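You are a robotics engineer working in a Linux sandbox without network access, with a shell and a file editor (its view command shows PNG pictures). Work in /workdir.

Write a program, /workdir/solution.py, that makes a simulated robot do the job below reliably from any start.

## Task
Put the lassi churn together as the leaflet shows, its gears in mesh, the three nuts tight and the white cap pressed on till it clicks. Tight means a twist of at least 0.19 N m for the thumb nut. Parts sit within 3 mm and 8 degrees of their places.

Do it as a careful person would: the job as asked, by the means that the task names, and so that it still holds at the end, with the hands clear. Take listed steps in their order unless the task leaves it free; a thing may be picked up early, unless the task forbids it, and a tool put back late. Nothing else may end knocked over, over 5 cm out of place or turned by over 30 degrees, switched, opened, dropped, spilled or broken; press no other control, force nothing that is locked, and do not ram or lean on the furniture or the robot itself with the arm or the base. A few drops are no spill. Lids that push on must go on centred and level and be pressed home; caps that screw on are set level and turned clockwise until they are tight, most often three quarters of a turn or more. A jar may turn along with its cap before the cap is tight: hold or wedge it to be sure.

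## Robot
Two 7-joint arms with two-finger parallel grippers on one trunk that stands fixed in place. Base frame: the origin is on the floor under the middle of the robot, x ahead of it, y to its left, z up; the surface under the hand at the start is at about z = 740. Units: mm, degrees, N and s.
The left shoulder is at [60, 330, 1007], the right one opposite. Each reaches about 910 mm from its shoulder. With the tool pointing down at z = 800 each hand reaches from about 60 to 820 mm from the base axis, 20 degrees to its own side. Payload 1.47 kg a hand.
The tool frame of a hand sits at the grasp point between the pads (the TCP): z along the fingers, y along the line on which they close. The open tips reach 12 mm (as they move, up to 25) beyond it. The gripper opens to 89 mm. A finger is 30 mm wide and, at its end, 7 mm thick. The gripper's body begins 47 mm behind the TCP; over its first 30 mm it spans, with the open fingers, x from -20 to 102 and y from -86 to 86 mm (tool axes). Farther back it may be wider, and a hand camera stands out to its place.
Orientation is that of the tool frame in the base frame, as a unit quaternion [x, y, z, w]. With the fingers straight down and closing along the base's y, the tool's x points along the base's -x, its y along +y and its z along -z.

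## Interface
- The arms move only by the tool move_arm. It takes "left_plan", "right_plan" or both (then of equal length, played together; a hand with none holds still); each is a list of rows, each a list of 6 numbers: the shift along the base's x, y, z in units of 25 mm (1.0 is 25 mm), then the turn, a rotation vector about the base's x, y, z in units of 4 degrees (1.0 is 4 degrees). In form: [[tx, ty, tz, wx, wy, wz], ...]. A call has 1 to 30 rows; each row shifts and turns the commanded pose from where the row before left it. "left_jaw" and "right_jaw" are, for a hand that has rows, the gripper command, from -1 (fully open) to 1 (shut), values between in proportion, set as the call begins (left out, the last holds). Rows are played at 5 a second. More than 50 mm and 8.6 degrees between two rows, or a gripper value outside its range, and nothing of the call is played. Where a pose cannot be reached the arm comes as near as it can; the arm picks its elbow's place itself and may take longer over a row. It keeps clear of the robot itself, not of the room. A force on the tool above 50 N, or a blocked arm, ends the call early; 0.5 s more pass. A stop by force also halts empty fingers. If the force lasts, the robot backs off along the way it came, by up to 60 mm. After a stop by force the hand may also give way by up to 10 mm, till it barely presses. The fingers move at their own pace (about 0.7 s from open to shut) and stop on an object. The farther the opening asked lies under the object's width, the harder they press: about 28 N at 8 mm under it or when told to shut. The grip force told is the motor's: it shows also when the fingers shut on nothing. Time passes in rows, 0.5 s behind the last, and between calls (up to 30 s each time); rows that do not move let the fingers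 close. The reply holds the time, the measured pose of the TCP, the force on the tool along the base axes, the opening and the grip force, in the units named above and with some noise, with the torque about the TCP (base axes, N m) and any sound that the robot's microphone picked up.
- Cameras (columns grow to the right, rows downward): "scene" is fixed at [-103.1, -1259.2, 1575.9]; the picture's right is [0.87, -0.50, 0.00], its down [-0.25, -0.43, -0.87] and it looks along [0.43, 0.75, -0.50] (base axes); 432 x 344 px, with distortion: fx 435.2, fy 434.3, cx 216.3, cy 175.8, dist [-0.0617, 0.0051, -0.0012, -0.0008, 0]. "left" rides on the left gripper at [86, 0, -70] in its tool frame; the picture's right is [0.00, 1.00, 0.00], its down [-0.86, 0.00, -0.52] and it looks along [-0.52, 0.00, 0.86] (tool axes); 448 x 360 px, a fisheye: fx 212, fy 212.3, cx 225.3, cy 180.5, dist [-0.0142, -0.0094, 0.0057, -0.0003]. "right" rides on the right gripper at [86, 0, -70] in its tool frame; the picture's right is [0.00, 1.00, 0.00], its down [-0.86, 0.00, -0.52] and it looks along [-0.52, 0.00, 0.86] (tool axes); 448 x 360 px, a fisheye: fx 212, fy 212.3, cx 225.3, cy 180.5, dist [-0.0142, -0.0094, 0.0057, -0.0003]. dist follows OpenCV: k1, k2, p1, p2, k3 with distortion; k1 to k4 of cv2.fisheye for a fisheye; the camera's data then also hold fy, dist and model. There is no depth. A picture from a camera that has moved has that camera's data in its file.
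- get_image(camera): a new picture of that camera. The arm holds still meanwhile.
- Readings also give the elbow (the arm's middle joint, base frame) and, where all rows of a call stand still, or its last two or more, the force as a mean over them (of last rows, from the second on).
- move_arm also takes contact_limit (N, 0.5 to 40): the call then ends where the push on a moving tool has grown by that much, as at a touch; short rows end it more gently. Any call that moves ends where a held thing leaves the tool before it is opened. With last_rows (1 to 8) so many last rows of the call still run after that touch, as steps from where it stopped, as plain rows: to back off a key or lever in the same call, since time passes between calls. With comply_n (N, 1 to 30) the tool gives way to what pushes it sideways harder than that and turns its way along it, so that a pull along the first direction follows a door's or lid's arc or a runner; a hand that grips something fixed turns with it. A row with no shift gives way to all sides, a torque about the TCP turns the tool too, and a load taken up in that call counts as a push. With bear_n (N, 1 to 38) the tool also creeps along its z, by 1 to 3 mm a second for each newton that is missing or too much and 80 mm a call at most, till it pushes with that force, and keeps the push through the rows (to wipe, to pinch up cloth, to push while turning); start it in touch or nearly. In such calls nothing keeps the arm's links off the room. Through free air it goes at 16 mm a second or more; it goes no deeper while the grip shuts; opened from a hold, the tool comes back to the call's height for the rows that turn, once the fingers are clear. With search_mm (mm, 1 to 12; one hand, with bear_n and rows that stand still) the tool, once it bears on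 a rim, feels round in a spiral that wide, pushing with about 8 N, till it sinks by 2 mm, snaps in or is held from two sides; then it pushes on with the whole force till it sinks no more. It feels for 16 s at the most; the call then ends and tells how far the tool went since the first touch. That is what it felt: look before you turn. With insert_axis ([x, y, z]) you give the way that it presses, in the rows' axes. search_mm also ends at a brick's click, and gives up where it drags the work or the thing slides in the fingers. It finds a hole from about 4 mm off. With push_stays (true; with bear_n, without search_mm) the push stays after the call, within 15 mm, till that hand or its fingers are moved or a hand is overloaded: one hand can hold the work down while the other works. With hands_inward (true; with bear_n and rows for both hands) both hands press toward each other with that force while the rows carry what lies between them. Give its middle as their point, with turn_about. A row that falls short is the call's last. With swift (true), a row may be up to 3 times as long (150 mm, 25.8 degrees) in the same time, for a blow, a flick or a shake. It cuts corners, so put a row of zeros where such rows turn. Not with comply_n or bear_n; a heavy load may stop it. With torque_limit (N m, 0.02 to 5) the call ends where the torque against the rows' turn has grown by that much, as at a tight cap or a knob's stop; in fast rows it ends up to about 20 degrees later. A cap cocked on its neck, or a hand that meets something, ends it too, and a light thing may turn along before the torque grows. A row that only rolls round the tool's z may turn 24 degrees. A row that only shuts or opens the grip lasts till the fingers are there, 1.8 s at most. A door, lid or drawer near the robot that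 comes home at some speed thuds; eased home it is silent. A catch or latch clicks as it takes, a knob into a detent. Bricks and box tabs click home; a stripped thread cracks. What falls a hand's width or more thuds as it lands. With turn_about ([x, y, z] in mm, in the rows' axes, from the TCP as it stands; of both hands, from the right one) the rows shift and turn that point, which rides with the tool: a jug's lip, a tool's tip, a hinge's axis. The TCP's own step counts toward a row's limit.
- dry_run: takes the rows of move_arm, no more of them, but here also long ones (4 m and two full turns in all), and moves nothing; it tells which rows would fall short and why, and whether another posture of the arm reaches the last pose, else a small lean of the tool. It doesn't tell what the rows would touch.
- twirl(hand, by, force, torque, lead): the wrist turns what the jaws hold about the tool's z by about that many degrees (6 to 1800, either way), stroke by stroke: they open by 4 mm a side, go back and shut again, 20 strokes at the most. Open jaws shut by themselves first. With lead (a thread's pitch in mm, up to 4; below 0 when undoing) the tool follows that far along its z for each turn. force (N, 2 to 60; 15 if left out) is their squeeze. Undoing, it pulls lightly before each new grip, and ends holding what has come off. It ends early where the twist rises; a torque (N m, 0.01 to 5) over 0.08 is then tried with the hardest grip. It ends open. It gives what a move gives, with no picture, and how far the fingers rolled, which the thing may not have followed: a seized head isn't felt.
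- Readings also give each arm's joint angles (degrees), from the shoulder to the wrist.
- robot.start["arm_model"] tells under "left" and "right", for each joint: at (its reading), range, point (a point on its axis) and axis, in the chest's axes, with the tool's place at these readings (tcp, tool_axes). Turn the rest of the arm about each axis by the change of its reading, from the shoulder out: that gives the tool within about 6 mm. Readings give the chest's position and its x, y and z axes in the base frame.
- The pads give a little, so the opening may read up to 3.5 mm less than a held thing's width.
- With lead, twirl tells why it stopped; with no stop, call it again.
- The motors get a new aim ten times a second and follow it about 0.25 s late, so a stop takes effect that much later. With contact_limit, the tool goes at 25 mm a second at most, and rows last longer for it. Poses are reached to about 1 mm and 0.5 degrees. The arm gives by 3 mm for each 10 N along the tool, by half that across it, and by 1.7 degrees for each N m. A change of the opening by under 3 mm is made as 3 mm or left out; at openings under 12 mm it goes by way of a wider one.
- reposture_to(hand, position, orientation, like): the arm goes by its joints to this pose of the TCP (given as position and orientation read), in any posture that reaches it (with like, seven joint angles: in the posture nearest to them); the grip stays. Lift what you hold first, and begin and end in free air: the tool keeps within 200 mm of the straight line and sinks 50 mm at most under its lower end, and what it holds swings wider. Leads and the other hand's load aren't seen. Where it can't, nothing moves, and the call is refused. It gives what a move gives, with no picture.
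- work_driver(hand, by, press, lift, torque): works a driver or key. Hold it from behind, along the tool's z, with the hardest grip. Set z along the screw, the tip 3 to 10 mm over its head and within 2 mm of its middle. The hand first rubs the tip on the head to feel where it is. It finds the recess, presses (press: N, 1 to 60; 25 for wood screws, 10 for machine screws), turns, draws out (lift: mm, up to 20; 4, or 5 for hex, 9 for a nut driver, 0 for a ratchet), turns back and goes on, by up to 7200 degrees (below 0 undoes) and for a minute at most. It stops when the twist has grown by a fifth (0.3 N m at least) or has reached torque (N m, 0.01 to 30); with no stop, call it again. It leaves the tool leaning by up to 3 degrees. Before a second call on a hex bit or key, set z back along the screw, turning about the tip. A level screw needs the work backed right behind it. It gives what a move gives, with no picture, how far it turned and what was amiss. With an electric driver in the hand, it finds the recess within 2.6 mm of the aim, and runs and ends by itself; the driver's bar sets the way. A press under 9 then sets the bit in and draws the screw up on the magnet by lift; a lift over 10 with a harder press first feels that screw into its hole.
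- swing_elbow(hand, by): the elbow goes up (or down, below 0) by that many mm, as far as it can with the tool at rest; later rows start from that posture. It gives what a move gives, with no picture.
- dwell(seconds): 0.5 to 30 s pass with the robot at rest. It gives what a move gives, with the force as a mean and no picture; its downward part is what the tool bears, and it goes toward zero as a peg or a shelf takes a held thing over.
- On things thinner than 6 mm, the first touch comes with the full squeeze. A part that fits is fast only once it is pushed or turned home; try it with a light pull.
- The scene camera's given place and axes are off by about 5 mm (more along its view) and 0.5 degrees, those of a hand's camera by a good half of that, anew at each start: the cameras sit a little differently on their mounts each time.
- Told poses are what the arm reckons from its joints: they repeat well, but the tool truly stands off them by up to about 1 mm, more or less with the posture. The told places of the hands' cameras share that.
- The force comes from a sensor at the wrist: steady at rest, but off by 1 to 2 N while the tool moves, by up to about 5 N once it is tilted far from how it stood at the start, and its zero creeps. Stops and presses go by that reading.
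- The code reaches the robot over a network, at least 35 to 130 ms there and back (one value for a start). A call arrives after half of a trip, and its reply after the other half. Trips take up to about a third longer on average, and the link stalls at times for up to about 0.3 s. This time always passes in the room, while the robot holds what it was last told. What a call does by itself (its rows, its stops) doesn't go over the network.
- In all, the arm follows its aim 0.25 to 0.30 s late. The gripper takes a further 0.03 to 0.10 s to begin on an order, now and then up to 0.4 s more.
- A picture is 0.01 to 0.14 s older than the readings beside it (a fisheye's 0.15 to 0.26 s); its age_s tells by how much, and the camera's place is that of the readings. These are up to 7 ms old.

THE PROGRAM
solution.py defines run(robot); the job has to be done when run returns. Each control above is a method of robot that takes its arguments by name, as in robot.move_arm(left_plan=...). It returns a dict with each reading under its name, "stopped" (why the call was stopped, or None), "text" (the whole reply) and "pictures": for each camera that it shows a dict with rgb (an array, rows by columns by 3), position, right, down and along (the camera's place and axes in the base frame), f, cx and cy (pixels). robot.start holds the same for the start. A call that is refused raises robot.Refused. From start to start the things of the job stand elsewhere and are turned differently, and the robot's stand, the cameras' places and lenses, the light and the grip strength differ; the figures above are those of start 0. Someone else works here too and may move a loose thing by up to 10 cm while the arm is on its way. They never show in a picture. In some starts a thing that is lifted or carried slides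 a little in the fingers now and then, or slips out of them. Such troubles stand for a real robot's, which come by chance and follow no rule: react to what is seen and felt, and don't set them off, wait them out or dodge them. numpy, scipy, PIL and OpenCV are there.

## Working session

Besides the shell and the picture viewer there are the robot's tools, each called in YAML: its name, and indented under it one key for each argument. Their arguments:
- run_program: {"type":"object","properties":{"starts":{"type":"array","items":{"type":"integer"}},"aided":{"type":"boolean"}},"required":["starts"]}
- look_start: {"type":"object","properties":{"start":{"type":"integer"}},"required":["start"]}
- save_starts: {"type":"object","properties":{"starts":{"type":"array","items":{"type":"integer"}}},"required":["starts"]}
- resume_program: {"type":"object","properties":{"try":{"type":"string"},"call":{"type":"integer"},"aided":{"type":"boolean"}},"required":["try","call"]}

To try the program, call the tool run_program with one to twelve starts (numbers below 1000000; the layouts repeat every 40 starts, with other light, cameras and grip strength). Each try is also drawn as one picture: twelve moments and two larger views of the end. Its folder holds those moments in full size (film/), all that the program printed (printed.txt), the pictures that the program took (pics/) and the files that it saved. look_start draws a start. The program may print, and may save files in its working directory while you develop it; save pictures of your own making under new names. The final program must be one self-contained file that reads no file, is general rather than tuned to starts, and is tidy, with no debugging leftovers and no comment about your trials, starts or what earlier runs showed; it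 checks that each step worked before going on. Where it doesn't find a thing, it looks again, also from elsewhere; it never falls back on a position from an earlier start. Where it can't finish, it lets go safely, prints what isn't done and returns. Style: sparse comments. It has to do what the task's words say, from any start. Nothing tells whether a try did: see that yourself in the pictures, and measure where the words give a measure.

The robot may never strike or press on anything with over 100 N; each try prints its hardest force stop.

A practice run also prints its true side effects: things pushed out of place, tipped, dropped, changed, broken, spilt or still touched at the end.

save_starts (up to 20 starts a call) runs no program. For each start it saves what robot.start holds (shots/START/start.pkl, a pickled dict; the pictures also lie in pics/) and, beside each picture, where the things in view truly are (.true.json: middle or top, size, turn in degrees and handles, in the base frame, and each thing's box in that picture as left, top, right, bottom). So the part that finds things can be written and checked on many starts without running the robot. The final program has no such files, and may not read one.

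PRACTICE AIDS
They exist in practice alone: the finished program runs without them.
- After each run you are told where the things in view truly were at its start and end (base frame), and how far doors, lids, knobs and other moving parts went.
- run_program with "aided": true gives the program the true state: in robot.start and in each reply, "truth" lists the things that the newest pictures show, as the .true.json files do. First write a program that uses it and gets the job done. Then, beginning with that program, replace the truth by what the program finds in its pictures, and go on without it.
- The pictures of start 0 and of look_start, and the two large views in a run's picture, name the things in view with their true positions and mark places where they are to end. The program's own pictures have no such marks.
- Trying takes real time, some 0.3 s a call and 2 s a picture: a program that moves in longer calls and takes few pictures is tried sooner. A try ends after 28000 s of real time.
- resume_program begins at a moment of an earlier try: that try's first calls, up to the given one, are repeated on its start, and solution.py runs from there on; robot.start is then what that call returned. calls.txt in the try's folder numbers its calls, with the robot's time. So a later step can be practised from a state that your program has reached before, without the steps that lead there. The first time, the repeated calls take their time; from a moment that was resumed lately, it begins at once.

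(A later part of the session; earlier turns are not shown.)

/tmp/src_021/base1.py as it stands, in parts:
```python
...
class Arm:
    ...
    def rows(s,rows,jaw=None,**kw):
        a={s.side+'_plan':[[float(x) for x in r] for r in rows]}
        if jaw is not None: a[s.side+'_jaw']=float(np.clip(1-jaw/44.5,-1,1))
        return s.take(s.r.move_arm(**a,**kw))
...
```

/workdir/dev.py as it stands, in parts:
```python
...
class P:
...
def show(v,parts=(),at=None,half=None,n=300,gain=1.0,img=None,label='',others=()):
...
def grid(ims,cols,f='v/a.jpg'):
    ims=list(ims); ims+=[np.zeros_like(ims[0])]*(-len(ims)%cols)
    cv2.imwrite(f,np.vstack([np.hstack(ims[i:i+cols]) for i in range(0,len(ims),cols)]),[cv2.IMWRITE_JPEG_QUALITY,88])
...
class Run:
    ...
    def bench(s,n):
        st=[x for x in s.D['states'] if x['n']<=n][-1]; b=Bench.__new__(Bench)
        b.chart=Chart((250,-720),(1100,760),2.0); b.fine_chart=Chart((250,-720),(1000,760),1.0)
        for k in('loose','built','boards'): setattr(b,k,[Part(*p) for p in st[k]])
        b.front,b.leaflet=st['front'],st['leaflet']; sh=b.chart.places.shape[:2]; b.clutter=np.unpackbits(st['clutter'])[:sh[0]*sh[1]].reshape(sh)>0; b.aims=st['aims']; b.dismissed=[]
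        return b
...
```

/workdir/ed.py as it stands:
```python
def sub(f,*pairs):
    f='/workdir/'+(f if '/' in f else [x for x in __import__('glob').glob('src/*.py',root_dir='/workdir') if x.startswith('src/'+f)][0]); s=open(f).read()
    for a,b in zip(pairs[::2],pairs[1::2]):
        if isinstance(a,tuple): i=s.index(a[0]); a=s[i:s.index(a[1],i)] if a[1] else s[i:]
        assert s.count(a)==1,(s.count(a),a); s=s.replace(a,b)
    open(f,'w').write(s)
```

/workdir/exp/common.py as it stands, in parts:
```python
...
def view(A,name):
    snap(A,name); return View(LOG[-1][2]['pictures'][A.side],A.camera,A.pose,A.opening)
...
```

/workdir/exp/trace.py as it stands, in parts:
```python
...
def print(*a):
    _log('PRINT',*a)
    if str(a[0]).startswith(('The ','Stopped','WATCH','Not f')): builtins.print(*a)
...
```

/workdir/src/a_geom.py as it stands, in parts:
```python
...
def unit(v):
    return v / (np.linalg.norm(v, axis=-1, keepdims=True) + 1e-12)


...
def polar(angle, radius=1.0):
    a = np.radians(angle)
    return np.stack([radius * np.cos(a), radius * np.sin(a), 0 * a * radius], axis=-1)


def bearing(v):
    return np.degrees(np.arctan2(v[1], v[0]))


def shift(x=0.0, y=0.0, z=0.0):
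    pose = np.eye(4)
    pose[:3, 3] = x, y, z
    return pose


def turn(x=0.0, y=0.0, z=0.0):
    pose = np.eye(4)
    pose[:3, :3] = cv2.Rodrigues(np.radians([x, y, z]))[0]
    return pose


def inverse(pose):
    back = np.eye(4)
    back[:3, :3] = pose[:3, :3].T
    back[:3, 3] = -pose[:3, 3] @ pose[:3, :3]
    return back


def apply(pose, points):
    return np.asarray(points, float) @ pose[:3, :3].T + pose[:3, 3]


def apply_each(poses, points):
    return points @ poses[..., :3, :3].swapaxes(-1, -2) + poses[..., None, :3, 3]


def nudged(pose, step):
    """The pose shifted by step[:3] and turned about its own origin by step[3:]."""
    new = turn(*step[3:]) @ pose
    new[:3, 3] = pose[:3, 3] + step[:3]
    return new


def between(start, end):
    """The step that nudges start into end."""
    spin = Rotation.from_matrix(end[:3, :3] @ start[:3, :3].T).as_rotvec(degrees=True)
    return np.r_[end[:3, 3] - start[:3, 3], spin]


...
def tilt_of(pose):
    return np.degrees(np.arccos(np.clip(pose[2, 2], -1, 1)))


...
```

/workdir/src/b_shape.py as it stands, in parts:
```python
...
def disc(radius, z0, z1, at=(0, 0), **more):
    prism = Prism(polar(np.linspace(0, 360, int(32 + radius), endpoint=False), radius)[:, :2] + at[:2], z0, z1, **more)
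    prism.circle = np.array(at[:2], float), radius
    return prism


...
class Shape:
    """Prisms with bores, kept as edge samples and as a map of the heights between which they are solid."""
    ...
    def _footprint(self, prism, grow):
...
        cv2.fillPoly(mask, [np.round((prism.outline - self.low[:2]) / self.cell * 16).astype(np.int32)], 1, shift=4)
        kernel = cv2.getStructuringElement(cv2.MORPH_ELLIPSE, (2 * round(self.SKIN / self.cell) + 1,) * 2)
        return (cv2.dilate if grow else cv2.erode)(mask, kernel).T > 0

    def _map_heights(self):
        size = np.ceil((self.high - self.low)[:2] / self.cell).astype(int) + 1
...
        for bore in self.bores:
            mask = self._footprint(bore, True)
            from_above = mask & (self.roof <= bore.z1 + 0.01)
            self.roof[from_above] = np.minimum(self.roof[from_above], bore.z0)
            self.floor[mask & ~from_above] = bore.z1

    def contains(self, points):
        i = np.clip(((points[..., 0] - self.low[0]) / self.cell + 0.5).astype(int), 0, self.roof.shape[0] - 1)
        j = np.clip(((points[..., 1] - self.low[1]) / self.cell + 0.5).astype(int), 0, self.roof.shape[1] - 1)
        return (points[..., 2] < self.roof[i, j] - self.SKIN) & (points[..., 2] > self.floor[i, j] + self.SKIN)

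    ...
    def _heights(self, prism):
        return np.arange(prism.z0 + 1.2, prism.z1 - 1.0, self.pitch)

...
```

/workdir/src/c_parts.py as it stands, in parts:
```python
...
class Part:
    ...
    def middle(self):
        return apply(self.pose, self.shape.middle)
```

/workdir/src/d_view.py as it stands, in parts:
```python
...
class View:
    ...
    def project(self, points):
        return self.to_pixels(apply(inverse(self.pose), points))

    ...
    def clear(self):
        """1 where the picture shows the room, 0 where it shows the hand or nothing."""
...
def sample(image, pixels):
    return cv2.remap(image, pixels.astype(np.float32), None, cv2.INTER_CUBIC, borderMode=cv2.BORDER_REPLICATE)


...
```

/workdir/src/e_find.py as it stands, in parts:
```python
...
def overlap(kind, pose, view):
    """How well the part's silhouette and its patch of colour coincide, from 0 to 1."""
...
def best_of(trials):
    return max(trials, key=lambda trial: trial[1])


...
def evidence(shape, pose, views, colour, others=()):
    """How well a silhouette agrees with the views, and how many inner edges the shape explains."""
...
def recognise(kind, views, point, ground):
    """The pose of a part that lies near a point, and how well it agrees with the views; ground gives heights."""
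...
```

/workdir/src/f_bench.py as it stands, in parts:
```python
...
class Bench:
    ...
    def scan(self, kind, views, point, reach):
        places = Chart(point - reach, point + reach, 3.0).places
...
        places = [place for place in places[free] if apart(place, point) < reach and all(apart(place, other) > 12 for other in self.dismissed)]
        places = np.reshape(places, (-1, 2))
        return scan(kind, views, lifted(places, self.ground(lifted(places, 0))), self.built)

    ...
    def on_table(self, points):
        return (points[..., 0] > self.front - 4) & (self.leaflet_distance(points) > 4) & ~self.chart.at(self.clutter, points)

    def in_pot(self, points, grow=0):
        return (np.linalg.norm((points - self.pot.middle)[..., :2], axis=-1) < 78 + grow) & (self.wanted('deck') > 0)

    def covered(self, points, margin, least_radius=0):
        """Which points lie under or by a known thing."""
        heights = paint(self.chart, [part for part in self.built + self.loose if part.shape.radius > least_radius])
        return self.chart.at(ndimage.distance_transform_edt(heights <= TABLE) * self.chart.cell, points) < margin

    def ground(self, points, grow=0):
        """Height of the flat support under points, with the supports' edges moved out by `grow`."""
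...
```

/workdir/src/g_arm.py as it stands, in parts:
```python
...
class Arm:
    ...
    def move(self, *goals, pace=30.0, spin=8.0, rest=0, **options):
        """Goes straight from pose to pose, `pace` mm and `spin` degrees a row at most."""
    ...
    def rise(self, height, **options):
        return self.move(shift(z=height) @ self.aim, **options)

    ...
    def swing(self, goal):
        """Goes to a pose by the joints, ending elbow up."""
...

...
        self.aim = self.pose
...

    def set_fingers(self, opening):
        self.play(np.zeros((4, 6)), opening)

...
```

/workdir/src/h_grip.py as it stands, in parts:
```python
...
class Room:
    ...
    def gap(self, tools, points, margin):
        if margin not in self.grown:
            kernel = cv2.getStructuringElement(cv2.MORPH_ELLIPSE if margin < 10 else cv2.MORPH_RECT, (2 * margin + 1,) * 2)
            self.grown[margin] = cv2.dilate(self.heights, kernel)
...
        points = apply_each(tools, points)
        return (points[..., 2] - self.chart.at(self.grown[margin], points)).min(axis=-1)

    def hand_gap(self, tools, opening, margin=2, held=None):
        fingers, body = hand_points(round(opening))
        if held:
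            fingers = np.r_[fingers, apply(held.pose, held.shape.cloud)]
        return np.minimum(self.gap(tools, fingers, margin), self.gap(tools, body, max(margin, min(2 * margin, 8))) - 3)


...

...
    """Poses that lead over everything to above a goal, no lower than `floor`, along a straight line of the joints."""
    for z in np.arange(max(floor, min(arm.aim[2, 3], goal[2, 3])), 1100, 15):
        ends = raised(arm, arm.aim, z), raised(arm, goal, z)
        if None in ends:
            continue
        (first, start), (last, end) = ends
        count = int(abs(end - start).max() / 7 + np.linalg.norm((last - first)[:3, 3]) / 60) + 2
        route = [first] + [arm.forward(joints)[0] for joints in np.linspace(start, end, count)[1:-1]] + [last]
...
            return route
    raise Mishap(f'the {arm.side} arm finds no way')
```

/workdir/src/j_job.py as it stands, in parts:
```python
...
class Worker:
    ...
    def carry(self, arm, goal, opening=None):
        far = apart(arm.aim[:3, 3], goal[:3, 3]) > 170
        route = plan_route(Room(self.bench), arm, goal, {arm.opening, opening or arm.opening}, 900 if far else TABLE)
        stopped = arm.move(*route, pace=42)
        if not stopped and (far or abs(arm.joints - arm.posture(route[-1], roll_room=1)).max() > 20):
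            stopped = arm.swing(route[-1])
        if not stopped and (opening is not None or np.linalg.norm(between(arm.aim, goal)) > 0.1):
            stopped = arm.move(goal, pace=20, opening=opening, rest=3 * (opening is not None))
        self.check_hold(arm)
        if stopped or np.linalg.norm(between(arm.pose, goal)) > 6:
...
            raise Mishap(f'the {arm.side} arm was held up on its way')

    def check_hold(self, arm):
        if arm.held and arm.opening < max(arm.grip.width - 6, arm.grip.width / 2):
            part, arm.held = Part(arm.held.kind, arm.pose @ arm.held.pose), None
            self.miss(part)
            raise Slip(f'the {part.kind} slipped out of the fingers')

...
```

```bash
cd /workdir
python - <<'E'
from ed import sub
sub('b_', ("        masks = [self._footprint(s, False)","        for bore in self.bores"),
"""        size = np.ceil((self.high - self.low)[:2] / self.cell).astype(int) + 1
        self.floor, self.roof = np.full(size, 1e3, np.float32), np.full(size, -1e3, np.float32)
        for solid in self.solids:
            mask = self._footprint(solid, False)
            self.floor[mask], self.roof[mask] = np.minimum(self.floor[mask], solid.z0), np.maximum(self.roof[mask], solid.z1)
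""",
"""        size = np.ceil((self.high - self.low)[:2] / self.cell).astype(int) + 1
        mask = np.zeros(size[::-1], np.uint8)
""","""        mask = np.zeros(self.roof.shape[::-1], np.uint8)
""")
sub('h_',"""        points = apply_each(tools, points)
        return (points[..., 2]""","""        if tools.ndim > 2 and len(tools) * len(points) > 2e5:
            return np.concatenate([self.gap(half, points, margin) for half in np.array_split(tools, 2)])
        points = apply_each(tools, points)
        return (points[..., 2]""",
"def plan_route(room, arm, goal, opening, floor):","def plan_route(room, arm, goal, openings, floor):",
"        if room.hand_gap(np.array(route), opening, 16, arm.held).min() > 14:",
"        if all(room.hand_gap(np.array(route), opening, 16, arm.held).min() > 14 for opening in openings):")
sub('j_',"max(arm.opening, opening or 0), 900","{arm.opening, opening or arm.opening}, 900",
"""        if stopped or np.linalg.norm(between(arm.pose, goal)) > 6:
""","""        if stopped or np.linalg.norm(between(arm.pose, goal)) > 6:
            arm.back_off()
""")
sub('g_',"""    def set_fingers(self""",'''    def back_off(self):
        """Rises a little, and takes aim anew from where the tool really is."""
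        self.aim = self.pose
        self.rise(25, pace=10)
        self.swing(shift(z=5) @ self.pose)

    def set_fingers(self''')
sub('f_',"free = self.on_table(places) & ~self.covered(places, 1, 60) &","free = self.on_table(places) & (self.in_pot(places, -4) | ~self.covered(places, 1, 60)) &")
E
cat t_drop.py; cat t_white.py; cat both.sh
```

```text
from dev import *
class Rb:
    start=pickle.load(open('shots/7/start.pkl','rb')); Refused=ValueError
R=Run('21:47'); J=Assembler(Rb()); J.bench=B=R.bench(80); B.loose=[p for p in B.loose if p.kind!='shaft']
rng=np.random.default_rng(int(sys.argv[1])); done=[]
J.pick_up=lambda arm,part,grip:done.append((arm,part,grip)); J.set_down=lambda arm,goal:done.append(goal)
def lay(kind,xy,tilt):
    sh=SHAPES[kind]; p=turn(z=rng.uniform(0,360))@turn(y=tilt); m=apply(p,sh.middle)
    return Part(kind,shift(*xy-m[:2],B.ground(np.r_[xy,0])-apply(p,sh.hull)[:,2].min())@p)
c=B.pot.middle[:2]
for kind,tilt,where in [('shaft',94,'board'),('star',0,'pot'),('sleeve',0,'pot'),('sleeve',90,'pot'),('shaft',94,'pot')]:
    out=[]
    for k in range(6):
        for _ in range(500):
            part=lay(kind,c+rng.uniform(-70,70,2) if where=='pot' else rng.uniform([560,-200],[680,-130]),tilt); r=np.linalg.norm(apply(part.pose,part.shape.cloud)[:,:2]-c,axis=1)
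            if where!='pot' and not B.covered(apply(part.pose,part.shape.cloud),3).any() or where=='pot' and r.max()<78 and r.min()>8: break
        B.loose.append(part); done.clear(); t0=time.time(); o=f"r{apart(part.middle,c):.0f}"
        if where!='pot' and any(plan_fitting(part,Room(B,[part]),a,J.seats('shaft'),20,0) for a in J.arms): o+=' direct'
        elif J.move_aside(part,J.right):
            a,_,g=done[0]; o+=f" {a.side[0]} w{g.width} sk{between(part.pose@g.hold,part.pose@g.approach)[5]:.0f} t{180-tilt_of(part.pose@g.approach):.0f} >{tilt_of(done[1]):.0f}"
            if kind=='shaft': o+=str([bool(plan_fitting(Part(kind,done[1]),Room(B,[part]),a,J.seats('shaft'),20,0))*1 for a in J.arms])
        else: o+=' NONE'
        out.append(o+f' {time.time()-t0:.0f}s'); B.loose.remove(part)
    print(kind,tilt,where,' | '.join(out),flush=True)
pickle.dump([np.zeros((9,9,3),np.uint8)],open(f'/tmp/ims{sys.argv[1]}.pkl','wb'))
from dev import *
k=int(sys.argv[1]); A=[]
R=Run('19:32' if k else '19:75'); B=R.bench(100)
seen=set()
for n,kind,pose,vs,held in R.fits:
    if kind=='cap' and tuple(vs) not in seen: seen.add(tuple(vs)); A.append((f'{n}',R[vs],apply(pose,SHAPES[kind].middle),B.ground))
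for d in RUNS[k::2]:
    V=loadrun(d); B=Bench.__new__(Bench); B.built=[]; B.boards=find_boards(Chart((250,-720),(1100,760),2.0),[v for v in V if v.name=='survey'])
    vs=[v for v in V if v.name!='survey' and 'sleeve' in v.name[0]]; A.append((d[-2:],vs,np.array(vs[0].name[1]),B.ground))
    vs=[v for v in V if v.name!='survey' and 'spacer' in v.name[0]][:2]; A.append((d[-2:]+' spacer',vs,np.array(vs[0].name[1]),B.ground))
ims=[]
for name,vs,at,g in A:
    r=[(*recognise(kind,vs,at,g),kind) for kind in WHITE]; print(name,[f'{kind} t{tilt_of(p):.0f} s{s:.2f}' for p,s,kind in r])
    p,s,kind=best_of(r); ims+=[show(v,[Part(kind,p)],half=20,n=140,gain=1.2,label=f'{name} {s:.2f}') for v in vs]
pickle.dump(ims,open(f'/tmp/ims{k}.pkl','wb'))
export OMP_NUM_THREADS=1 OPENBLAS_NUM_THREADS=1; rm -f v/a.jpg /tmp/ims?.pkl; timeout 560 python3 $1 0 & timeout 560 python3 $1 1; wait
python3 -c "
exec(open('dev.py').read())
a=sum((pickle.load(open(f'/tmp/ims{i}.pkl','rb')) for i in (0,1)),[]); grid(a[:48],1400//a[0].shape[1])"
```

```bash
cd /workdir && python - <<'E'
from ed import sub
sub('j_',("        if not stopped and (opening is not None or","        self.check_hold(arm)\n        if stopped or"),
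"""        if not stopped and opening is not None:
            arm.set_fingers(opening)
        if not stopped and np.linalg.norm(between(arm.aim, goal)) > 0.1:
            stopped = arm.move(goal, pace=20)
""")
E
grep -nE "recognise => (sleeve|cap)|scan|take |set_down|PRINT" runs/022_start25/trace.txt | cut -c1-170 | sed -n 12,70p
cat > t1.py <<'E'
from dev import *
import resource
R=Run('22:25'); print(resource.getrusage(0).ru_maxrss//1000)
for vs in ([186,190],[213,217],[296,300]):
    B=R.bench(vs[0]); t=time.time(); p,s=B.scan('sleeve',R[vs],B.pot.middle,68); print(vs,apply(p,SHAPES['sleeve'].middle),tilt_of(p),s,time.time()-t)
print(resource.getrusage(0).ru_maxrss//1000)
E
python t1.py
```

```text
56: 167   273   take right sleeve [ 489.3 -371.4  777.5] h-136 t0 skew -0 hold [ 0.   0.  27.5] h-135 t0 w22 o38
59: 174   287   take => w21.3 F[ 0.  -0.2  0. ] grip 28.1
63: 182   300   PRINT sleeve: the sleeve slipped out of the fingers
64: 190   310    scan => sleeve [186, 190] [0. 0. 0.] y0.0 t0.0 s0.00 ERR[-603.   47. -745.] y-0.0 T0
65: 196   317    recognise => sleeve [193, 196] [ 476.2 -143.3  748. ] y-13.1 t83.1 s0.76 ERR[-134.7  -97.4   -4. ] y0.0 T0
66: 196   317    recognise => cap [193, 196] [ 476.7 -145.2  749.3] y12.2 t86.9 s0.83
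67: 206   341    recognise => sleeve [203, 206] [444.4  53.9 709.4] y-171.5 t87.6 s0.53 ERR[-166.6  101.1  -43.3] y-0.0 T0
68: 206   341    recognise => cap [203, 206] [437.3  62.8 755.5] y-163.2 t180.0 s0.53
69: 217   368    scan => sleeve [213, 217] [0. 0. 0.] y0.0 t0.0 s0.00 ERR[-603.   47. -745.] y-0.0 T0
70: 224   378    recognise => sleeve [220, 224] [ 580.1 -119.6  741.7] y-18.1 t55.0 s0.31 ERR[-22.8 -66.   -6.7] y0.0 T0
71: 224   378    recognise => cap [220, 224] [ 582.  -120.1  743.1] y-5.2 t55.1 s0.34
73: 230   391    recognise => sleeve [227, 230] [ 431.5 -258.4  740. ] y-0.4 t0.0 s0.47 ERR[-171.5 -211.4   -5. ] y0.0 T0
74: 230   391    recognise => cap [227, 230] [ 438.9 -257.7  756. ] y-160.3 t162.9 s0.47
76: 237   407    recognise => sleeve [233, 237] [ 608.  -103.7  747.5] y-12.5 t48.2 s0.51 ERR[  3.5 -50.9  -0.2] y-0.0 T0
77: 237   407    recognise => cap [233, 237] [607.4 -97.7 755.5] y-65.5 t180.0 s0.51
81: 282   495    recognise => sleeve [279, 282] [ 462.  -148.1  744.7] y-2.1 t85.2 s0.73 ERR[-133.1 -100.4   -7.7] y0.0 T0
82: 282   495    recognise => cap [279, 282] [ 475.  -146.2  748.3] y-18.0 t79.3 s0.79
83: 291   515    recognise => sleeve [288, 291] [ 882.2 -492.3  746.1] y-12.8 t21.9 s0.51 ERR[ 281.  -443.     0.5] y0.0 T0
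84: 291   515    recognise => cap [288, 291] [ 893.1 -476.7  750.8] y22.1 t113.0 s0.56
85: 300   531    scan => sleeve [296, 300] [0. 0. 0.] y0.0 t0.0 s0.00 ERR[-603.   47. -745.] y-0.0 T0
89: 338   626    recognise => sleeve [335, 338] [ 473.1 -138.8  748.1] y-1.0 t88.9 s0.83 ERR[-130.4  -99.8   -4.7] y0.0 T0
90: 338   626    recognise => cap [335, 338] [ 469.4 -146.6  740. ] y-3.0 t0.0 s0.81
92: 338   626   take right sleeve [ 464.2 -145.8  769.5] h-4 t7 skew -0 hold [-7.4 21.6  8. ] h-10 t90 w16 o32
95: 345   638   take => w17.8 F[ 0.7 -0.4 -0.2] grip 27.9
97: 348   641   set_down [ 510.  -388.   760.8] y19.0 t88.9 tool [ 504.  -397.6  782.2] h16 t7
99: 362   670    recognise => sleeve [359, 362] [ 501.7 -402.2  757.4] y4.4 t82.0 s0.76 ERR[ -93.7 -352.9    5.5] y0.0 T0
100: 362   670    recognise => cap [359, 362] [ 503.6 -399.5  759.7] y-108.0 t104.5 s0.83
101: 370   686    recognise => sleeve [367, 370] [ 819.5 -213.7  752.1] y-3.9 t54.6 s0.67 ERR[ 223.  -167.2    3.7] y-0.0 T0
102: 370   686    recognise => cap [367, 370] [ 818.2 -215.5  755.5] y-160.6 t180.0 s0.60
104: 370   686   PRINT sleeve: there is no way to take the sleeve
105: 376   700    recognise => sleeve [373, 376] [ 824.  -215.2  760.5] y-1.4 t69.1 s0.66 ERR[ 228.4 -168.4   10.3] y-0.0 T0
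106: 376   700    recognise => cap [373, 376] [ 827.  -215.6  757.1] y-4.7 t63.0 s0.56
108: 376   700   PRINT sleeve: there is no way to take the sleeve
109: 382   720    recognise => sleeve [379, 382] [ 829.6 -213.3  750.1] y4.8 t58.9 s0.66 ERR[ 233.5 -166.7    1.2] y-0.0 T0
110: 382   720    recognise => cap [379, 382] [ 834.3 -215.8  755.5] y-35.9 t180.0 s0.60
112: 382   720   PRINT sleeve: there is no way to take the sleeve
113: 388   734    recognise => sleeve [385, 388] [ 840.7 -222.5  756.2] y38.4 t82.0 s0.59 ERR[ 235.6 -167.8    4.3] y-0.0 T0
114: 388   734    recognise => cap [385, 388] [ 834.  -215.8  755.5] y66.0 t180.0 s0.59
115: 397   750    scan => sleeve [393, 397] [0. 0. 0.] y0.0 t0.0 s0.00 ERR[-603.   47. -745.] y-0.0 T0
116: 405   765    recognise => sleeve [402, 405] [ 605.1 -128.6  691.7] y-7.4 t55.0 s0.43 ERR[  1.5 -88.2 -56.8] y0.0 T0
117: 405   765    recognise => cap [402, 405] [ 603.  -144.4  698.2] y-14.5 t111.7 s0.43
118: 411   776    recognise => sleeve [408, 411] [508.3 -14.2 740. ] y0.0 t0.0 s-0.02 ERR[-94.7  32.8  -5. ] y0.0 T0
119: 411   776    recognise => cap [408, 411] [508.4 -12.8 740. ] y0.1 t0.0 s0.01
120: 417   786    recognise => sleeve [414, 417] [439.2 -45.1 754.3] y-8.2 t73.3 s0.51 ERR[-162.8    9.5    3.6] y0.0 T0
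121: 417   786    recognise => cap [414, 417] [438.9 -40.7 758.4] y29.7 t154.5 s0.51
122: 423   795    recognise => sleeve [420, 423] [ 438.  -107.1  742.9] y15.9 t22.0 s0.53 ERR[-166.4  -57.4   -2.7] y-0.0 T0
123: 423   795    recognise => cap [420, 423] [ 441.  -106.2  740. ] y0.5 t0.0 s0.51
124: 429   805    recognise => sleeve [426, 429] [ 436.5 -167.9  740. ] y-0.3 t0.0 s0.50 ERR[-166.4 -120.9   -5. ] y-0.0 T0
125: 429   805    recognise => cap [426, 429] [ 437.6 -171.3  740. ] y-1.2 t0.0 s0.49
126: 429   805    recognise => sleeve [426, 429] [ 436.9 -219.6  740. ] y-1.1 t0.0 s0.46 ERR[-166.1 -172.6   -5. ] y-0.0 T0
127: 429   805    recognise => cap [426, 429] [ 438.5 -219.5  740. ] y-0.2 t0.0 s0.47
131: 484   918    recognise => sleeve [481, 484] [ 502.3 -398.5  753.8] y9.7 t84.3 s0.73 ERR[ -92.8 -350.9    1.6] y-0.0 T0
132: 484   918    recognise => cap [481, 484] [ 509.4 -397.9  765.5] y-110.5 t180.0 s0.88
133: 493   936    scan => sleeve [489, 493] [0. 0. 0.] y0.0 t0.0 s0.00 ERR[-603.   47. -745.] y-0.0 T0
134: 501   953    recognise => sleeve [498, 501] [592.9 -97.  774.2] y-9.7 t60.4 s0.57 ERR[-10.2 -56.9  25.2] y0.0 T0
135: 501   953    recognise => cap [498, 501] [ 584.9 -106.   772.3] y-14.7 t43.9 s0.37
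136: 507   965    recognise => sleeve [504, 507] [ 439.4 -193.3  752.3] y-15.2 t78.7 s0.60 ERR[-162.6 -154.1    0.9] y0.0 T0
137: 507   965    recognise => cap [504, 507] [ 438.3 -204.1  740. ] y-1.2 t0.0 s0.53
138: 513   975    recognise => sleeve [510, 513] [438.  -72.5 754.3] y0.3 t71.6 s0.54 ERR[-168.   -32.5    3.8] y0.0 T0
131Traceback (most recent call last):
  File "/workdir/t1.py", line 5, in <module>
    B=R.bench(vs[0]); t=time.time(); p,s=B.scan('sleeve',R[vs],B.pot.middle,68); print(vs,apply(p,SHAPES['sleeve'].middle),tilt_of(p),s,time.time()-t)
                                         ~~~~~~^^^^^^^^^^^^^^^^^^^^^^^^^^^^^^^^
  File "/workdir/src/f_bench.py", line 135, in scan
    free = self.on_table(places) & (self.in_pot(places, -4) | ~self.covered(places, 1, 60)) & (self.leaflet_distance(places) > 14)
                                    ~~~~~~~~~~~^^^^^^^^^^^^
  File "/workdir/src/f_bench.py", line 219, in in_pot
    return (np.linalg.norm((points - self.pot.middle)[..., :2], axis=-1) < 78 + grow) & (self.wanted('deck') > 0)
                            ~~~~~~~^~~~~~~~~~~~~~~~~
ValueError: operands could not be broadcast together with shapes (46,46,2) (3,) 
```

```bash
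cd /workdir && python - <<'E'
from ed import sub
sub('f_',"np.linalg.norm((points - self.pot.middle)[..., :2], axis=-1)","np.linalg.norm(points[..., :2] - self.pot.middle[:2], axis=-1)")
E
python t1.py
cat > t1.py <<'E'
from dev import *
R=Run('22:25'); ims=[]
for vs,at in (([193,196],(473,-146,749)),([279,282],(473,-146,749)),([335,338],(473,-146,749)),([359,362],(505,-399,759)),([481,484],(505,-399,759))):
    for v in R[vs]: ims.append(show(v,[],at,20,260,1.2,label=f'{v.n} eye {(v.pose[:3,3]-at).round()}'))
R=Run('19:32')
for n,kind,pose,vs,held in [f for f in R.fits if f[1]=='cap' and not f[4]][-5:]:
    v=R[vs[0]]; at=apply(pose,SHAPES['cap'].middle); ims.append(show(v,[],at,20,260,1.2,label=f'{v.n} eye {(v.pose[:3,3]-at).round()}'))
grid(ims,5)
E
python t1.py
```

```text
131
[186, 190] [602.59 -45.87 752.85] 1.272638168798368 0.8845305 1.865621566772461
[213, 217] [602.18 -46.79 751.48] 1.283658353281288 0.85925835 1.884866714477539
[296, 300] [602.72 -46.04 752.08] 0.5283502984244579 0.87512356 2.123439311981201
282
```

View /workdir/v/a.jpg

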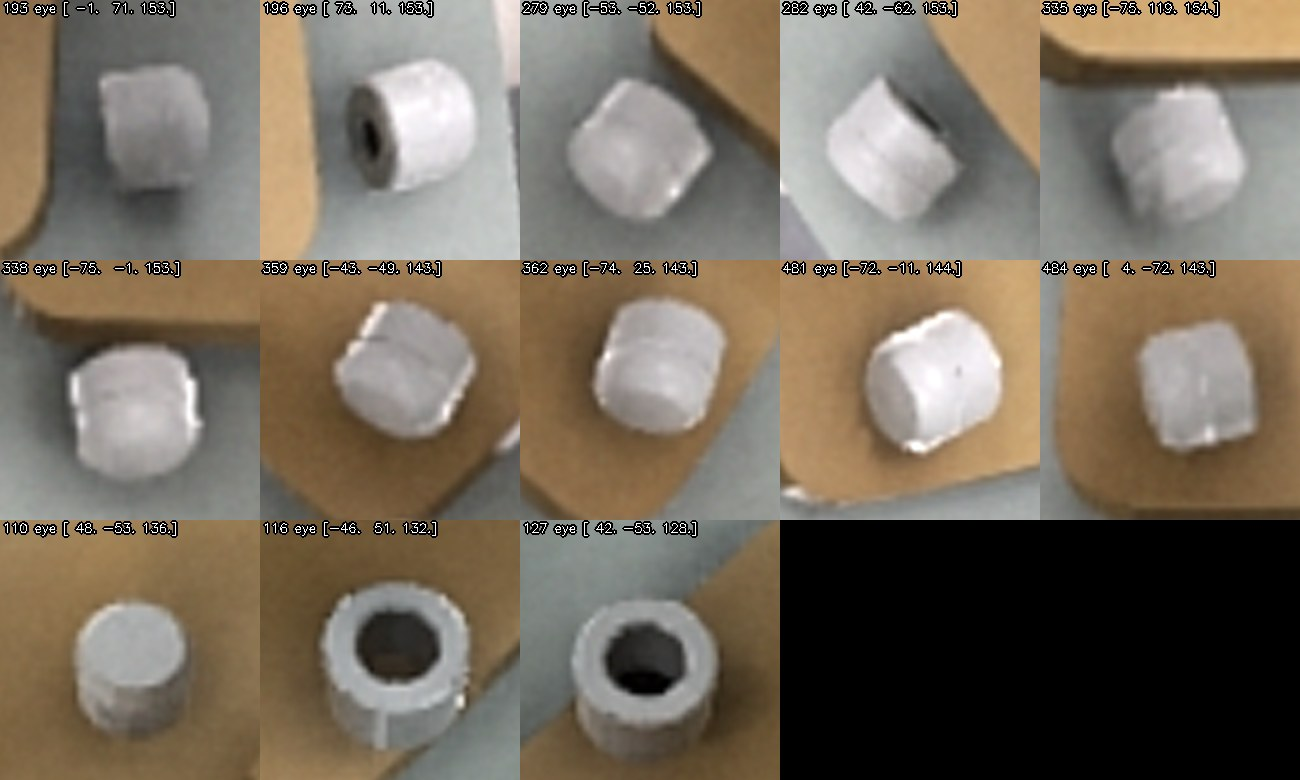

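```bash
cd /workdir && python - <<'E'
from ed import sub
sub('b_',"bevel=0.0, plain=True):","bevel=0.0, flare=0.0, plain=True):",
"        self.plain = plain ","        self.flare = flare  # how much wider it looks at its foot\n        self.plain = plain ",
("                for side in polar(bearing(eye[:2] - at)","        rows = np.vstack(rows)"),
"""                for way in polar(bearing(eye[:2] - at) + np.array([-half, half]))[:, :2]:
                    lean = way * prism.flare / (prism.z1 - prism.z0)
                    side = [[*at + radius * way + (prism.z1 - z) * lean, z, *-lean, 1, prism.plain] for z in self._heights(prism)]
                    rows.append(np.reshape(side, (-1, 7)))
""")
E
cat > t1.py <<'E'
from dev import *
R=Run('22:25'); R2=Run('19:32')
def lying(at,yaw): 
    p=turn(z=yaw)@turn(y=90); return shift(*at-apply(p,[0,0,8]))@p
f=[f for f in R2.fits if f[1]=='cap' and 110 in f[3]][0]
C=[(R[[193,196,279,282,335,338]],lying(np.array([473,-146,749]),190)),(R[[359,362,481,484]],lying(np.array([505,-399,759]),205)),(R2[f[3]],f[2])]
def ev(r,h1,rt,h):
    sh=Shape([disc(r,0,h1),disc(rt,h1,h,flare=r-rt)],[disc(3.2,0,10)],rounded=h1); o=[]
    for vs,p in C: o.append(best_of(fit(sh,nudged(p,np.r_[0,0,0,0,0,y]),vs,(4,4,3,2,2,10),reaches=(3,1.5,.7)) for y in (-15,0,15)))
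    return sh,o
best=None
for a in itertools.product((9,),(7,8.5,10),(7.2,7.6,8),(15.5,16.2)):
    sh,o=ev(*a); s=[round(x[1],3) for x in o]; print(a,s,round(sum(s),3))
    if best is None or sum(s)>best[0]: best=sum(s),sh,o
_,sh,o=best
grid([show(v,[P(sh,p)],half=18,n=230,gain=1.2) for (vs,_),(p,s) in zip(C,o) for v in vs],6)
for p,s in o: print(apply(p,sh.middle),bearing(p[:3,2]),tilt_of(p))
E
python t1.py
```

```text
(9, 7, 7.2, 15.5) [0.369, 0.553, 0.48] 1.402
(9, 7, 7.2, 16.2) [0.378, 0.487, 0.47] 1.335
(9, 7, 7.6, 15.5) [0.383, 0.555, 0.487] 1.425
(9, 7, 7.6, 16.2) [0.361, 0.477, 0.48] 1.318
(9, 7, 8, 15.5) [0.369, 0.542, 0.474] 1.385
(9, 7, 8, 16.2) [0.368, 0.464, 0.463] 1.295
(9, 8.5, 7.2, 15.5) [0.386, 0.566, 0.493] 1.445
(9, 8.5, 7.2, 16.2) [0.414, 0.493, 0.478] 1.385
(9, 8.5, 7.6, 15.5) [0.369, 0.566, 0.5] 1.435
(9, 8.5, 7.6, 16.2) [0.385, 0.472, 0.483] 1.34
(9, 8.5, 8, 15.5) [0.363, 0.556, 0.475] 1.394
(9, 8.5, 8, 16.2) [0.374, 0.47, 0.471] 1.315
(9, 10, 7.2, 15.5) [0.492, 0.579, 0.513] 1.584
(9, 10, 7.2, 16.2) [0.421, 0.502, 0.49] 1.413
(9, 10, 7.6, 15.5) [0.377, 0.574, 0.512] 1.463
(9, 10, 7.6, 16.2) [0.392, 0.487, 0.5] 1.379
(9, 10, 8, 15.5) [0.359, 0.562, 0.479] 1.4
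(9, 10, 8, 16.2) [0.381, 0.481, 0.467] 1.329
[ 469.27 -146.79  748.38] -169.7538771114336 88.81525138727258
[ 508.64 -397.98  758.47] -167.14396879798917 90.33304991949302
[ 471.5  -316.63  755.29] -80.98794197239772 0.7745887197404742
```

View /workdir/v/a.jpg

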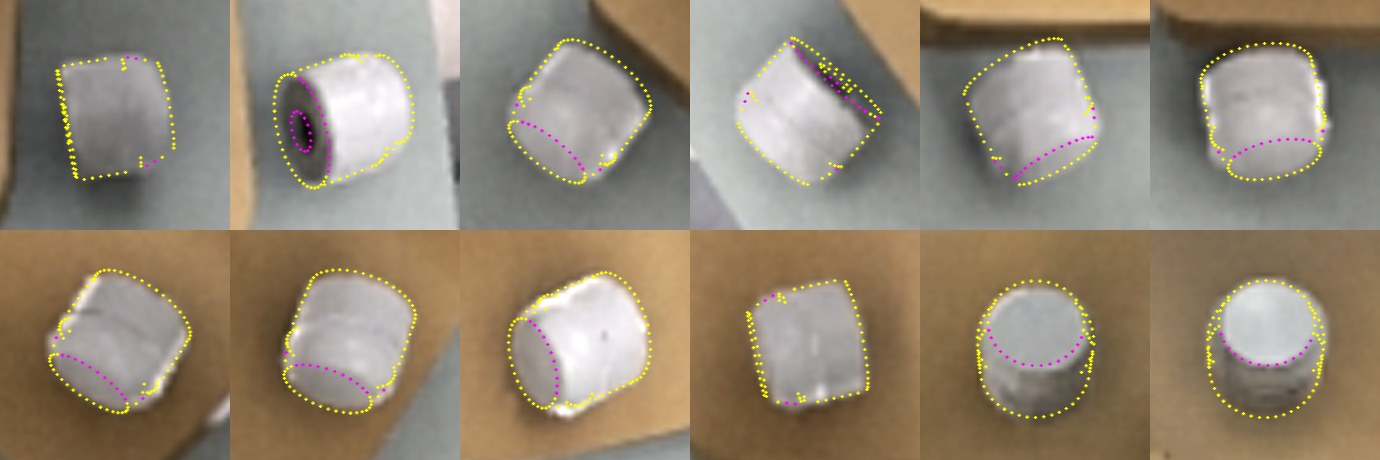

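```bash
cd /workdir && python - <<'E'
from ed import sub
sub('c_',"[disc(9, 0, 12), disc(7, 12, 15.5)], [disc(3.2, 0, 10)], rounded=12","[disc(9, 0, 10), disc(7.3, 10, 15.5, flare=1.7)], [disc(3.2, 0, 10)], rounded=10")
sub('e_',"def attitudes(kind):",'''def bore_shade(shape, pose, view):
    """Above zero if the bore is dark where the view looks into it, below zero if it is not."""
    bore, total = shape.bores[0], 0.0
    for z, sense in (bore.z0, -1), (bore.z1, 1):
        facing_eye = sense * unit(apply(inverse(pose), view.pose[:3, 3]) - z * UP)[2]
        if not shape.contains((z + sense) * UP):
            rings = polar(np.arange(0, 360, 30), np.array([[0.4 * bore.circle[1]], [0.75 * shape.girth]])) + z * UP
            within, around = np.median(sample(view.tones, view.project(apply(pose, rings)))[..., 0], axis=1)
            total += np.clip(4 * facing_eye - 0.6, 0, 1) * np.clip((around - within) / 0.12 - 1, -1, 1)
    return total


def attitudes(kind):''',
"        score = score + 0.5 * filled if colour else score * shape.girth / 11 + 2 * min(filled, 0.25) - 0.2\n",
"""        if colour:
            score += 0.5 * filled
        else:
            shade = np.mean([bore_shade(shape, pose, view) for view in views])
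            score = score * shape.girth / 11 + 2 * min(filled, 0.25) - 0.2 + 0.2 * min(shade, 0.4)
""")
E
cat > t_white.py <<'E'
from dev import *
import re
k=int(sys.argv[1]); A=[]
for d in sorted(glob.glob('runs/02[012]_start*'))+['runs/019_start32']:
    try: R=Run(d)
    except Exception: continue
    seen=set()
    for n,kind,pose,vs,held in R.fits:
        if kind=='cap' and len(vs)==2 and not held and tuple(vs) not in seen and (pose[2,3]<800):
            seen.add(tuple(vs)); A.append((d[6:8]+':'+d.split('start')[1]+f' {n}',R,vs,n,apply(pose,SHAPES[kind].middle)))
ims=[]
for name,R,vs,n,at in A[k::2]:
    B=R.bench(n); vs=R[vs]; at[2]=B.ground(at)+8
    r=[(*recognise(kind,vs,at,B.ground),kind) for kind in WHITE]; p,s,kind=best_of(r)
    print(name,[f'{kind} t{tilt_of(p):.0f} s{s:.2f}' for p,s,kind in r],f'b{bearing(p[:3,2]):.0f}',np.array([overlap(kind,p,v) for v in vs]),np.array([evidence(SHAPES[kind],p,[v],None) for v in vs]))
    ims+=[show(vs[0],[Part(kind,p)],half=20,n=140,gain=1.2,label=f'{name} {s:.2f}')]; R.cache.clear()
pickle.dump(ims,open(f'/tmp/ims{k}.pkl','wb'))
E
sed -i 's/a\[:48\]/a[:80]/' both.sh; time bash both.sh t_white.py
```

```text
20:32 120 ['sleeve t0 s1.31', 'cap t136 s0.87'] b-130 [0.55 0.48] [0.8  0.83]
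20:42 312 ['sleeve t88 s0.72', 'cap t0 s0.90'] b-53 [0.57 0.56] [0.59 0.55]
20:44 165 ['sleeve t62 s0.57', 'cap t0 s0.87'] b60 [0.64 0.69] [0.51 0.51]
20:44 869 ['sleeve t85 s0.56', 'cap t0 s0.91'] b-68 [0.84 0.68] [0.63 0.62]
20:45 170 ['sleeve t0 s1.24', 'cap t180 s0.86'] b-172 [0.58 0.59] [0.71 0.82]
20:47 148 ['sleeve t78 s0.82', 'cap t73 s0.69'] b-102 [0.68 0.69] [0.47 0.54]
20:47 181 ['sleeve t86 s0.68', 'cap t118 s0.64'] b-17 [0.38 0.33] [0.32 0.46]
20:47 203 ['sleeve t75 s0.48', 'cap t105 s0.46'] b-87 [0.37 0.37] [-0.01  0.38]
20:47 215 ['sleeve t87 s0.40', 'cap t95 s0.41'] b-2 [0.48 0.36] [0.36 0.34]
20:47 237 ['sleeve t88 s0.63', 'cap t96 s0.63'] b-103 [0.29 0.35] [0.46 0.32]
20:47 271 ['sleeve t64 s0.71', 'cap t65 s0.68'] b72 [0.36 0.3 ] [0.55 0.43]
20:47 293 ['sleeve t0 s0.59', 'cap t109 s0.68'] b143 [0.52 0.26] [0.32 0.4 ]
20:47 325 ['sleeve t81 s0.70', 'cap t84 s0.69'] b168 [0.61 0.5 ] [0.42 0.41]
20:47 338 ['sleeve t84 s0.76', 'cap t85 s0.74'] b167 [0.56 0.54] [0.47 0.41]
20:47 371 ['sleeve t80 s0.67', 'cap t63 s0.64'] b-107 [0.55 0.42] [0.34 0.5 ]
21:41 142 ['sleeve t0 s1.27', 'cap t141 s0.85'] b152 [0.51 0.58] [0.77 0.75]
21:45 167 ['sleeve t86 s0.57', 'cap t0 s0.92'] b21 [0.62 0.68] [0.65 0.61]
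21:45 1163 ['sleeve t79 s0.63', 'cap t0 s0.93'] b-103 [0.82 0.82] [0.66 0.62]
21:49 127 ['sleeve t0 s1.18', 'cap t139 s0.86'] b-11 [0.44 0.52] [0.68 0.71]
21:53 118 ['sleeve t0 s1.07', 'cap t180 s0.86'] b55 [0.56 0.56] [0.62 0.59]
21:53 159 ['sleeve t0 s1.10', 'cap t138 s0.84'] b103 [0.6  0.55] [0.62 0.61]
21:58 179 ['sleeve t0 s1.21', 'cap t134 s0.87'] b-27 [0.7  0.63] [0.76 0.67]
21:58 900 ['sleeve t84 s0.70', 'cap t180 s1.11'] b-117 [0.59 0.62] [0.46 0.71]
21:58 948 ['sleeve t79 s0.64', 'cap t0 s0.95'] b74 [0.85 0.81] [0.68 0.66]
21:75 912 ['sleeve t81 s0.58', 'cap t0 s0.92'] b-130 [0.72 0.64] [0.64 0.61]
21:77 378 ['sleeve t85 s0.66', 'cap t0 s0.90'] b113 [0.48 0.71] [0.56 0.63]
22:25 167 ['sleeve t0 s1.22', 'cap t135 s0.89'] b6 [0.53 0.49] [0.73 0.76]
22:25 206 ['sleeve t0 s0.37', 'cap t0 s0.56'] b-54 [0.35 0.26] [0.14 0.26]
22:25 230 ['sleeve t0 s0.39', 'cap t0 s0.53'] b39 [0.34 0.26] [0.07 0.28]
22:25 282 ['sleeve t66 s0.77', 'cap t79 s0.78'] b-171 [0.64 0.52] [0.54 0.6 ]
22:25 338 ['sleeve t89 s0.73', 'cap t88 s0.76'] b-170 [0.59 0.61] [0.58 0.53]
22:25 370 ['sleeve t47 s0.60', 'cap t47 s0.59'] b-3 [0.38 0.37] [0.22 0.46]
22:25 382 ['sleeve t59 s0.66', 'cap t59 s0.57'] b-3 [0.34 0.37] [0.18 0.54]
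22:25 405 ['sleeve t90 s0.52', 'cap t67 s0.53'] b105 [0.42 0.07] [0.37 0.2 ]
22:25 417 ['sleeve t72 s0.57', 'cap t0 s0.55'] b-88 [0.35 0.44] [0.23 0.18]
22:25 429 ['sleeve t74 s0.50', 'cap t79 s0.51'] b-77 [0.29 0.36] [0.17 0.33]
22:25 501 ['sleeve t0 s0.41', 'cap t0 s0.54'] b-108 [0.34 0.16] [0.26 0.13]
22:25 513 ['sleeve t77 s0.53', 'cap t0 s0.56'] b98 [0.36 0.37] [0.32 0.04]
22:25 525 ['sleeve t74 s0.54', 'cap t63 s0.49'] b157 [0.32 0.36] [0.03 0.42]
22:25 578 ['sleeve t86 s0.55', 'cap t92 s0.57'] b177 [0.37 0.37] [0.35 0.28]
22:25 631 ['sleeve t85 s0.76', 'cap t89 s0.79'] b-162 [0.8  0.81] [0.6  0.56]
22:25 661 ['sleeve t76 s0.51', 'cap t87 s0.59'] b149 [0.42 0.41] [0.53 0.15]
22:25 674 ['sleeve t68 s0.42', 'cap t0 s0.53'] b-173 [0.35 0.3 ] [0.12 0.22]
22:25 701 ['sleeve t0 s0.55', 'cap t75 s0.43'] b40 [0.39 0.18] [0.05 0.28]
22:25 715 ['sleeve t74 s0.56', 'cap t0 s0.47'] b-87 [0.32 0.38] [0.29 0.21]
19:32 119 ['sleeve t0 s1.03', 'cap t180 s0.85'] b106 [0.61 0.55] [0.51 0.35]
20:32 114 ['sleeve t69 s0.58', 'cap t0 s0.94'] b-45 [0.59 0.73] [0.62 0.63]
20:42 114 ['sleeve t0 s1.27', 'cap t134 s0.88'] b-71 [0.41 0.51] [0.8  0.79]
20:42 758 ['sleeve t69 s0.60', 'cap t0 s0.81'] b-83 [0.5  0.59] [0.42 0.55]
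20:44 173 ['sleeve t0 s1.19', 'cap t137 s0.83'] b-56 [0.58 0.61] [0.74 0.67]
20:45 163 ['sleeve t71 s0.58', 'cap t0 s0.92'] b78 [0.63 0.67] [0.62 0.64]
20:47 140 ['sleeve t83 s0.62', 'cap t0 s0.89'] b84 [0.79 0.62] [0.56 0.54]
20:47 165 ['sleeve t74 s0.81', 'cap t52 s0.68'] b90 [0.52 0.41] [0.45 0.39]
20:47 197 ['sleeve t27 s0.60', 'cap t0 s0.59'] b138 [0.32 0.21] [0.32 0.24]
20:47 209 ['sleeve t71 s0.40', 'cap t0 s0.48'] b118 [0.42 0.4 ] [0.2  0.05]
20:47 221 ['sleeve t48 s0.60', 'cap t0 s0.53'] b174 [0.27 0.32] [0.31 0.22]
20:47 254 ['sleeve t62 s0.66', 'cap t0 s0.64'] b85 [0.3  0.35] [0.41 0.53]
20:47 277 ['sleeve t76 s0.59', 'cap t0 s0.65'] b39 [0.41 0.51] [0.29 0.31]
20:47 309 ['sleeve t43 s0.78', 'cap t123 s0.64'] b85 [0.55 0.52] [0.42 0.47]
20:47 332 ['sleeve t86 s0.67', 'cap t86 s0.66'] b156 [0.56 0.53] [0.37 0.36]
20:47 355 ['sleeve t80 s0.63', 'cap t90 s0.65'] b-109 [0.47 0.45] [0.35 0.35]
20:47 387 ['sleeve t46 s0.78', 'cap t49 s0.64'] b-111 [0.58 0.45] [0.52 0.66]
21:41 797 ['sleeve t69 s0.64', 'cap t0 s0.91'] b-71 [0.68 0.55] [0.63 0.61]
21:45 174 ['sleeve t0 s1.27', 'cap t136 s0.88'] b-153 [0.56 0.59] [0.77 0.82]
21:49 119 ['sleeve t65 s0.61', 'cap t0 s0.91'] b65 [0.63 0.6 ] [0.65 0.6 ]
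21:49 890 ['sleeve t83 s0.59', 'cap t0 s0.89'] b-44 [0.83 0.65] [0.54 0.6 ]
21:53 136 ['sleeve t90 s1.00', 'cap t91 s0.72'] b-40 [0.63 0.84] [0.66 0.59]
21:58 169 ['sleeve t61 s0.63', 'cap t0 s0.95'] b-11 [0.73 0.72] [0.67 0.64]
21:58 202 ['sleeve t0 s1.06', 'cap t180 s0.87'] b-45 [0.5  0.55] [0.62 0.54]
21:58 925 ['sleeve t79 s0.73', 'cap t78 s0.80'] b-43 [0.74 0.82] [0.52 0.61]
21:75 166 ['sleeve t0 s1.18', 'cap t180 s0.86'] b-125 [0.62 0.66] [0.71 0.7 ]
21:77 119 ['sleeve t0 s1.25', 'cap t139 s0.87'] b-152 [0.67 0.59] [0.74 0.8 ]
21:77 949 ['sleeve t86 s0.58', 'cap t0 s0.92'] b-66 [0.82 0.61] [0.69 0.59]
22:25 196 ['sleeve t83 s0.83', 'cap t87 s0.90'] b-171 [0.48 0.51] [0.59 0.65]
22:25 224 ['sleeve t84 s0.21', 'cap t55 s0.38'] b89 [0.24 0.1 ] [0.19 0.45]
22:25 237 ['sleeve t61 s0.50', 'cap t0 s0.49'] b89 [0.29 0.24] [0.26 0.13]
22:25 291 ['sleeve t80 s0.40', 'cap t55 s0.52'] b127 [0.51 0.51] [0.27 0.29]
22:25 362 ['sleeve t79 s0.75', 'cap t90 s0.79'] b-166 [0.85 0.83] [0.57 0.59]
22:25 376 ['sleeve t69 s0.70', 'cap t0 s0.55'] b-2 [0.37 0.36] [0.51 0.39]
22:25 388 ['sleeve t60 s0.63', 'cap t77 s0.58'] b-3 [0.37 0.33] [0.56 0.17]
22:25 411 ['sleeve t80 s-0.05', 'cap t0 s0.01'] b-177 [0.06 0.07] [0.   0.01]
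22:25 423 ['sleeve t74 s0.60', 'cap t0 s0.56'] b-89 [0.35 0.44] [0.28 0.24]
22:25 484 ['sleeve t82 s0.67', 'cap t91 s0.83'] b-167 [0.85 0.86] [0.63 0.62]
22:25 507 ['sleeve t71 s0.62', 'cap t0 s0.55'] b-177 [0.38 0.39] [0.41 0.35]
22:25 519 ['sleeve t67 s0.48', 'cap t107 s0.56'] b-1 [0.34 0.35] [0.31 0.3 ]
22:25 570 ['sleeve t82 s0.75', 'cap t89 s0.77'] b-161 [0.83 0.86] [0.56 0.56]
22:25 584 ['sleeve t87 s0.57', 'cap t96 s0.52'] b73 [0.4  0.37] [0.12 0.43]
22:25 653 ['sleeve t64 s0.71', 'cap t180 s1.14'] b73 [0.7  0.68] [0.49 0.6 ]
22:25 667 ['sleeve t88 s0.57', 'cap t77 s0.51'] b-110 [0.38 0.4 ] [0.47 0.12]
22:25 693 ['sleeve t68 s0.28', 'cap t0 s0.39'] b-15 [0.26 0.12] [0.25 0.07]
22:25 708 ['sleeve t0 s0.00', 'cap t0 s0.18'] b167 [0.1  0.15] [0.06 0.06]
19:32 113 ['sleeve t82 s0.58', 'cap t0 s0.82'] b-106 [0.71 0.68] [0.33 0.43]
19:32 130 ['sleeve t17 s1.02', 'cap t180 s0.84'] b129 [0.55 0.49] [0.69 0.58]
real	2m49.013s
user	4m50.341s
sys	0m1.148s
```

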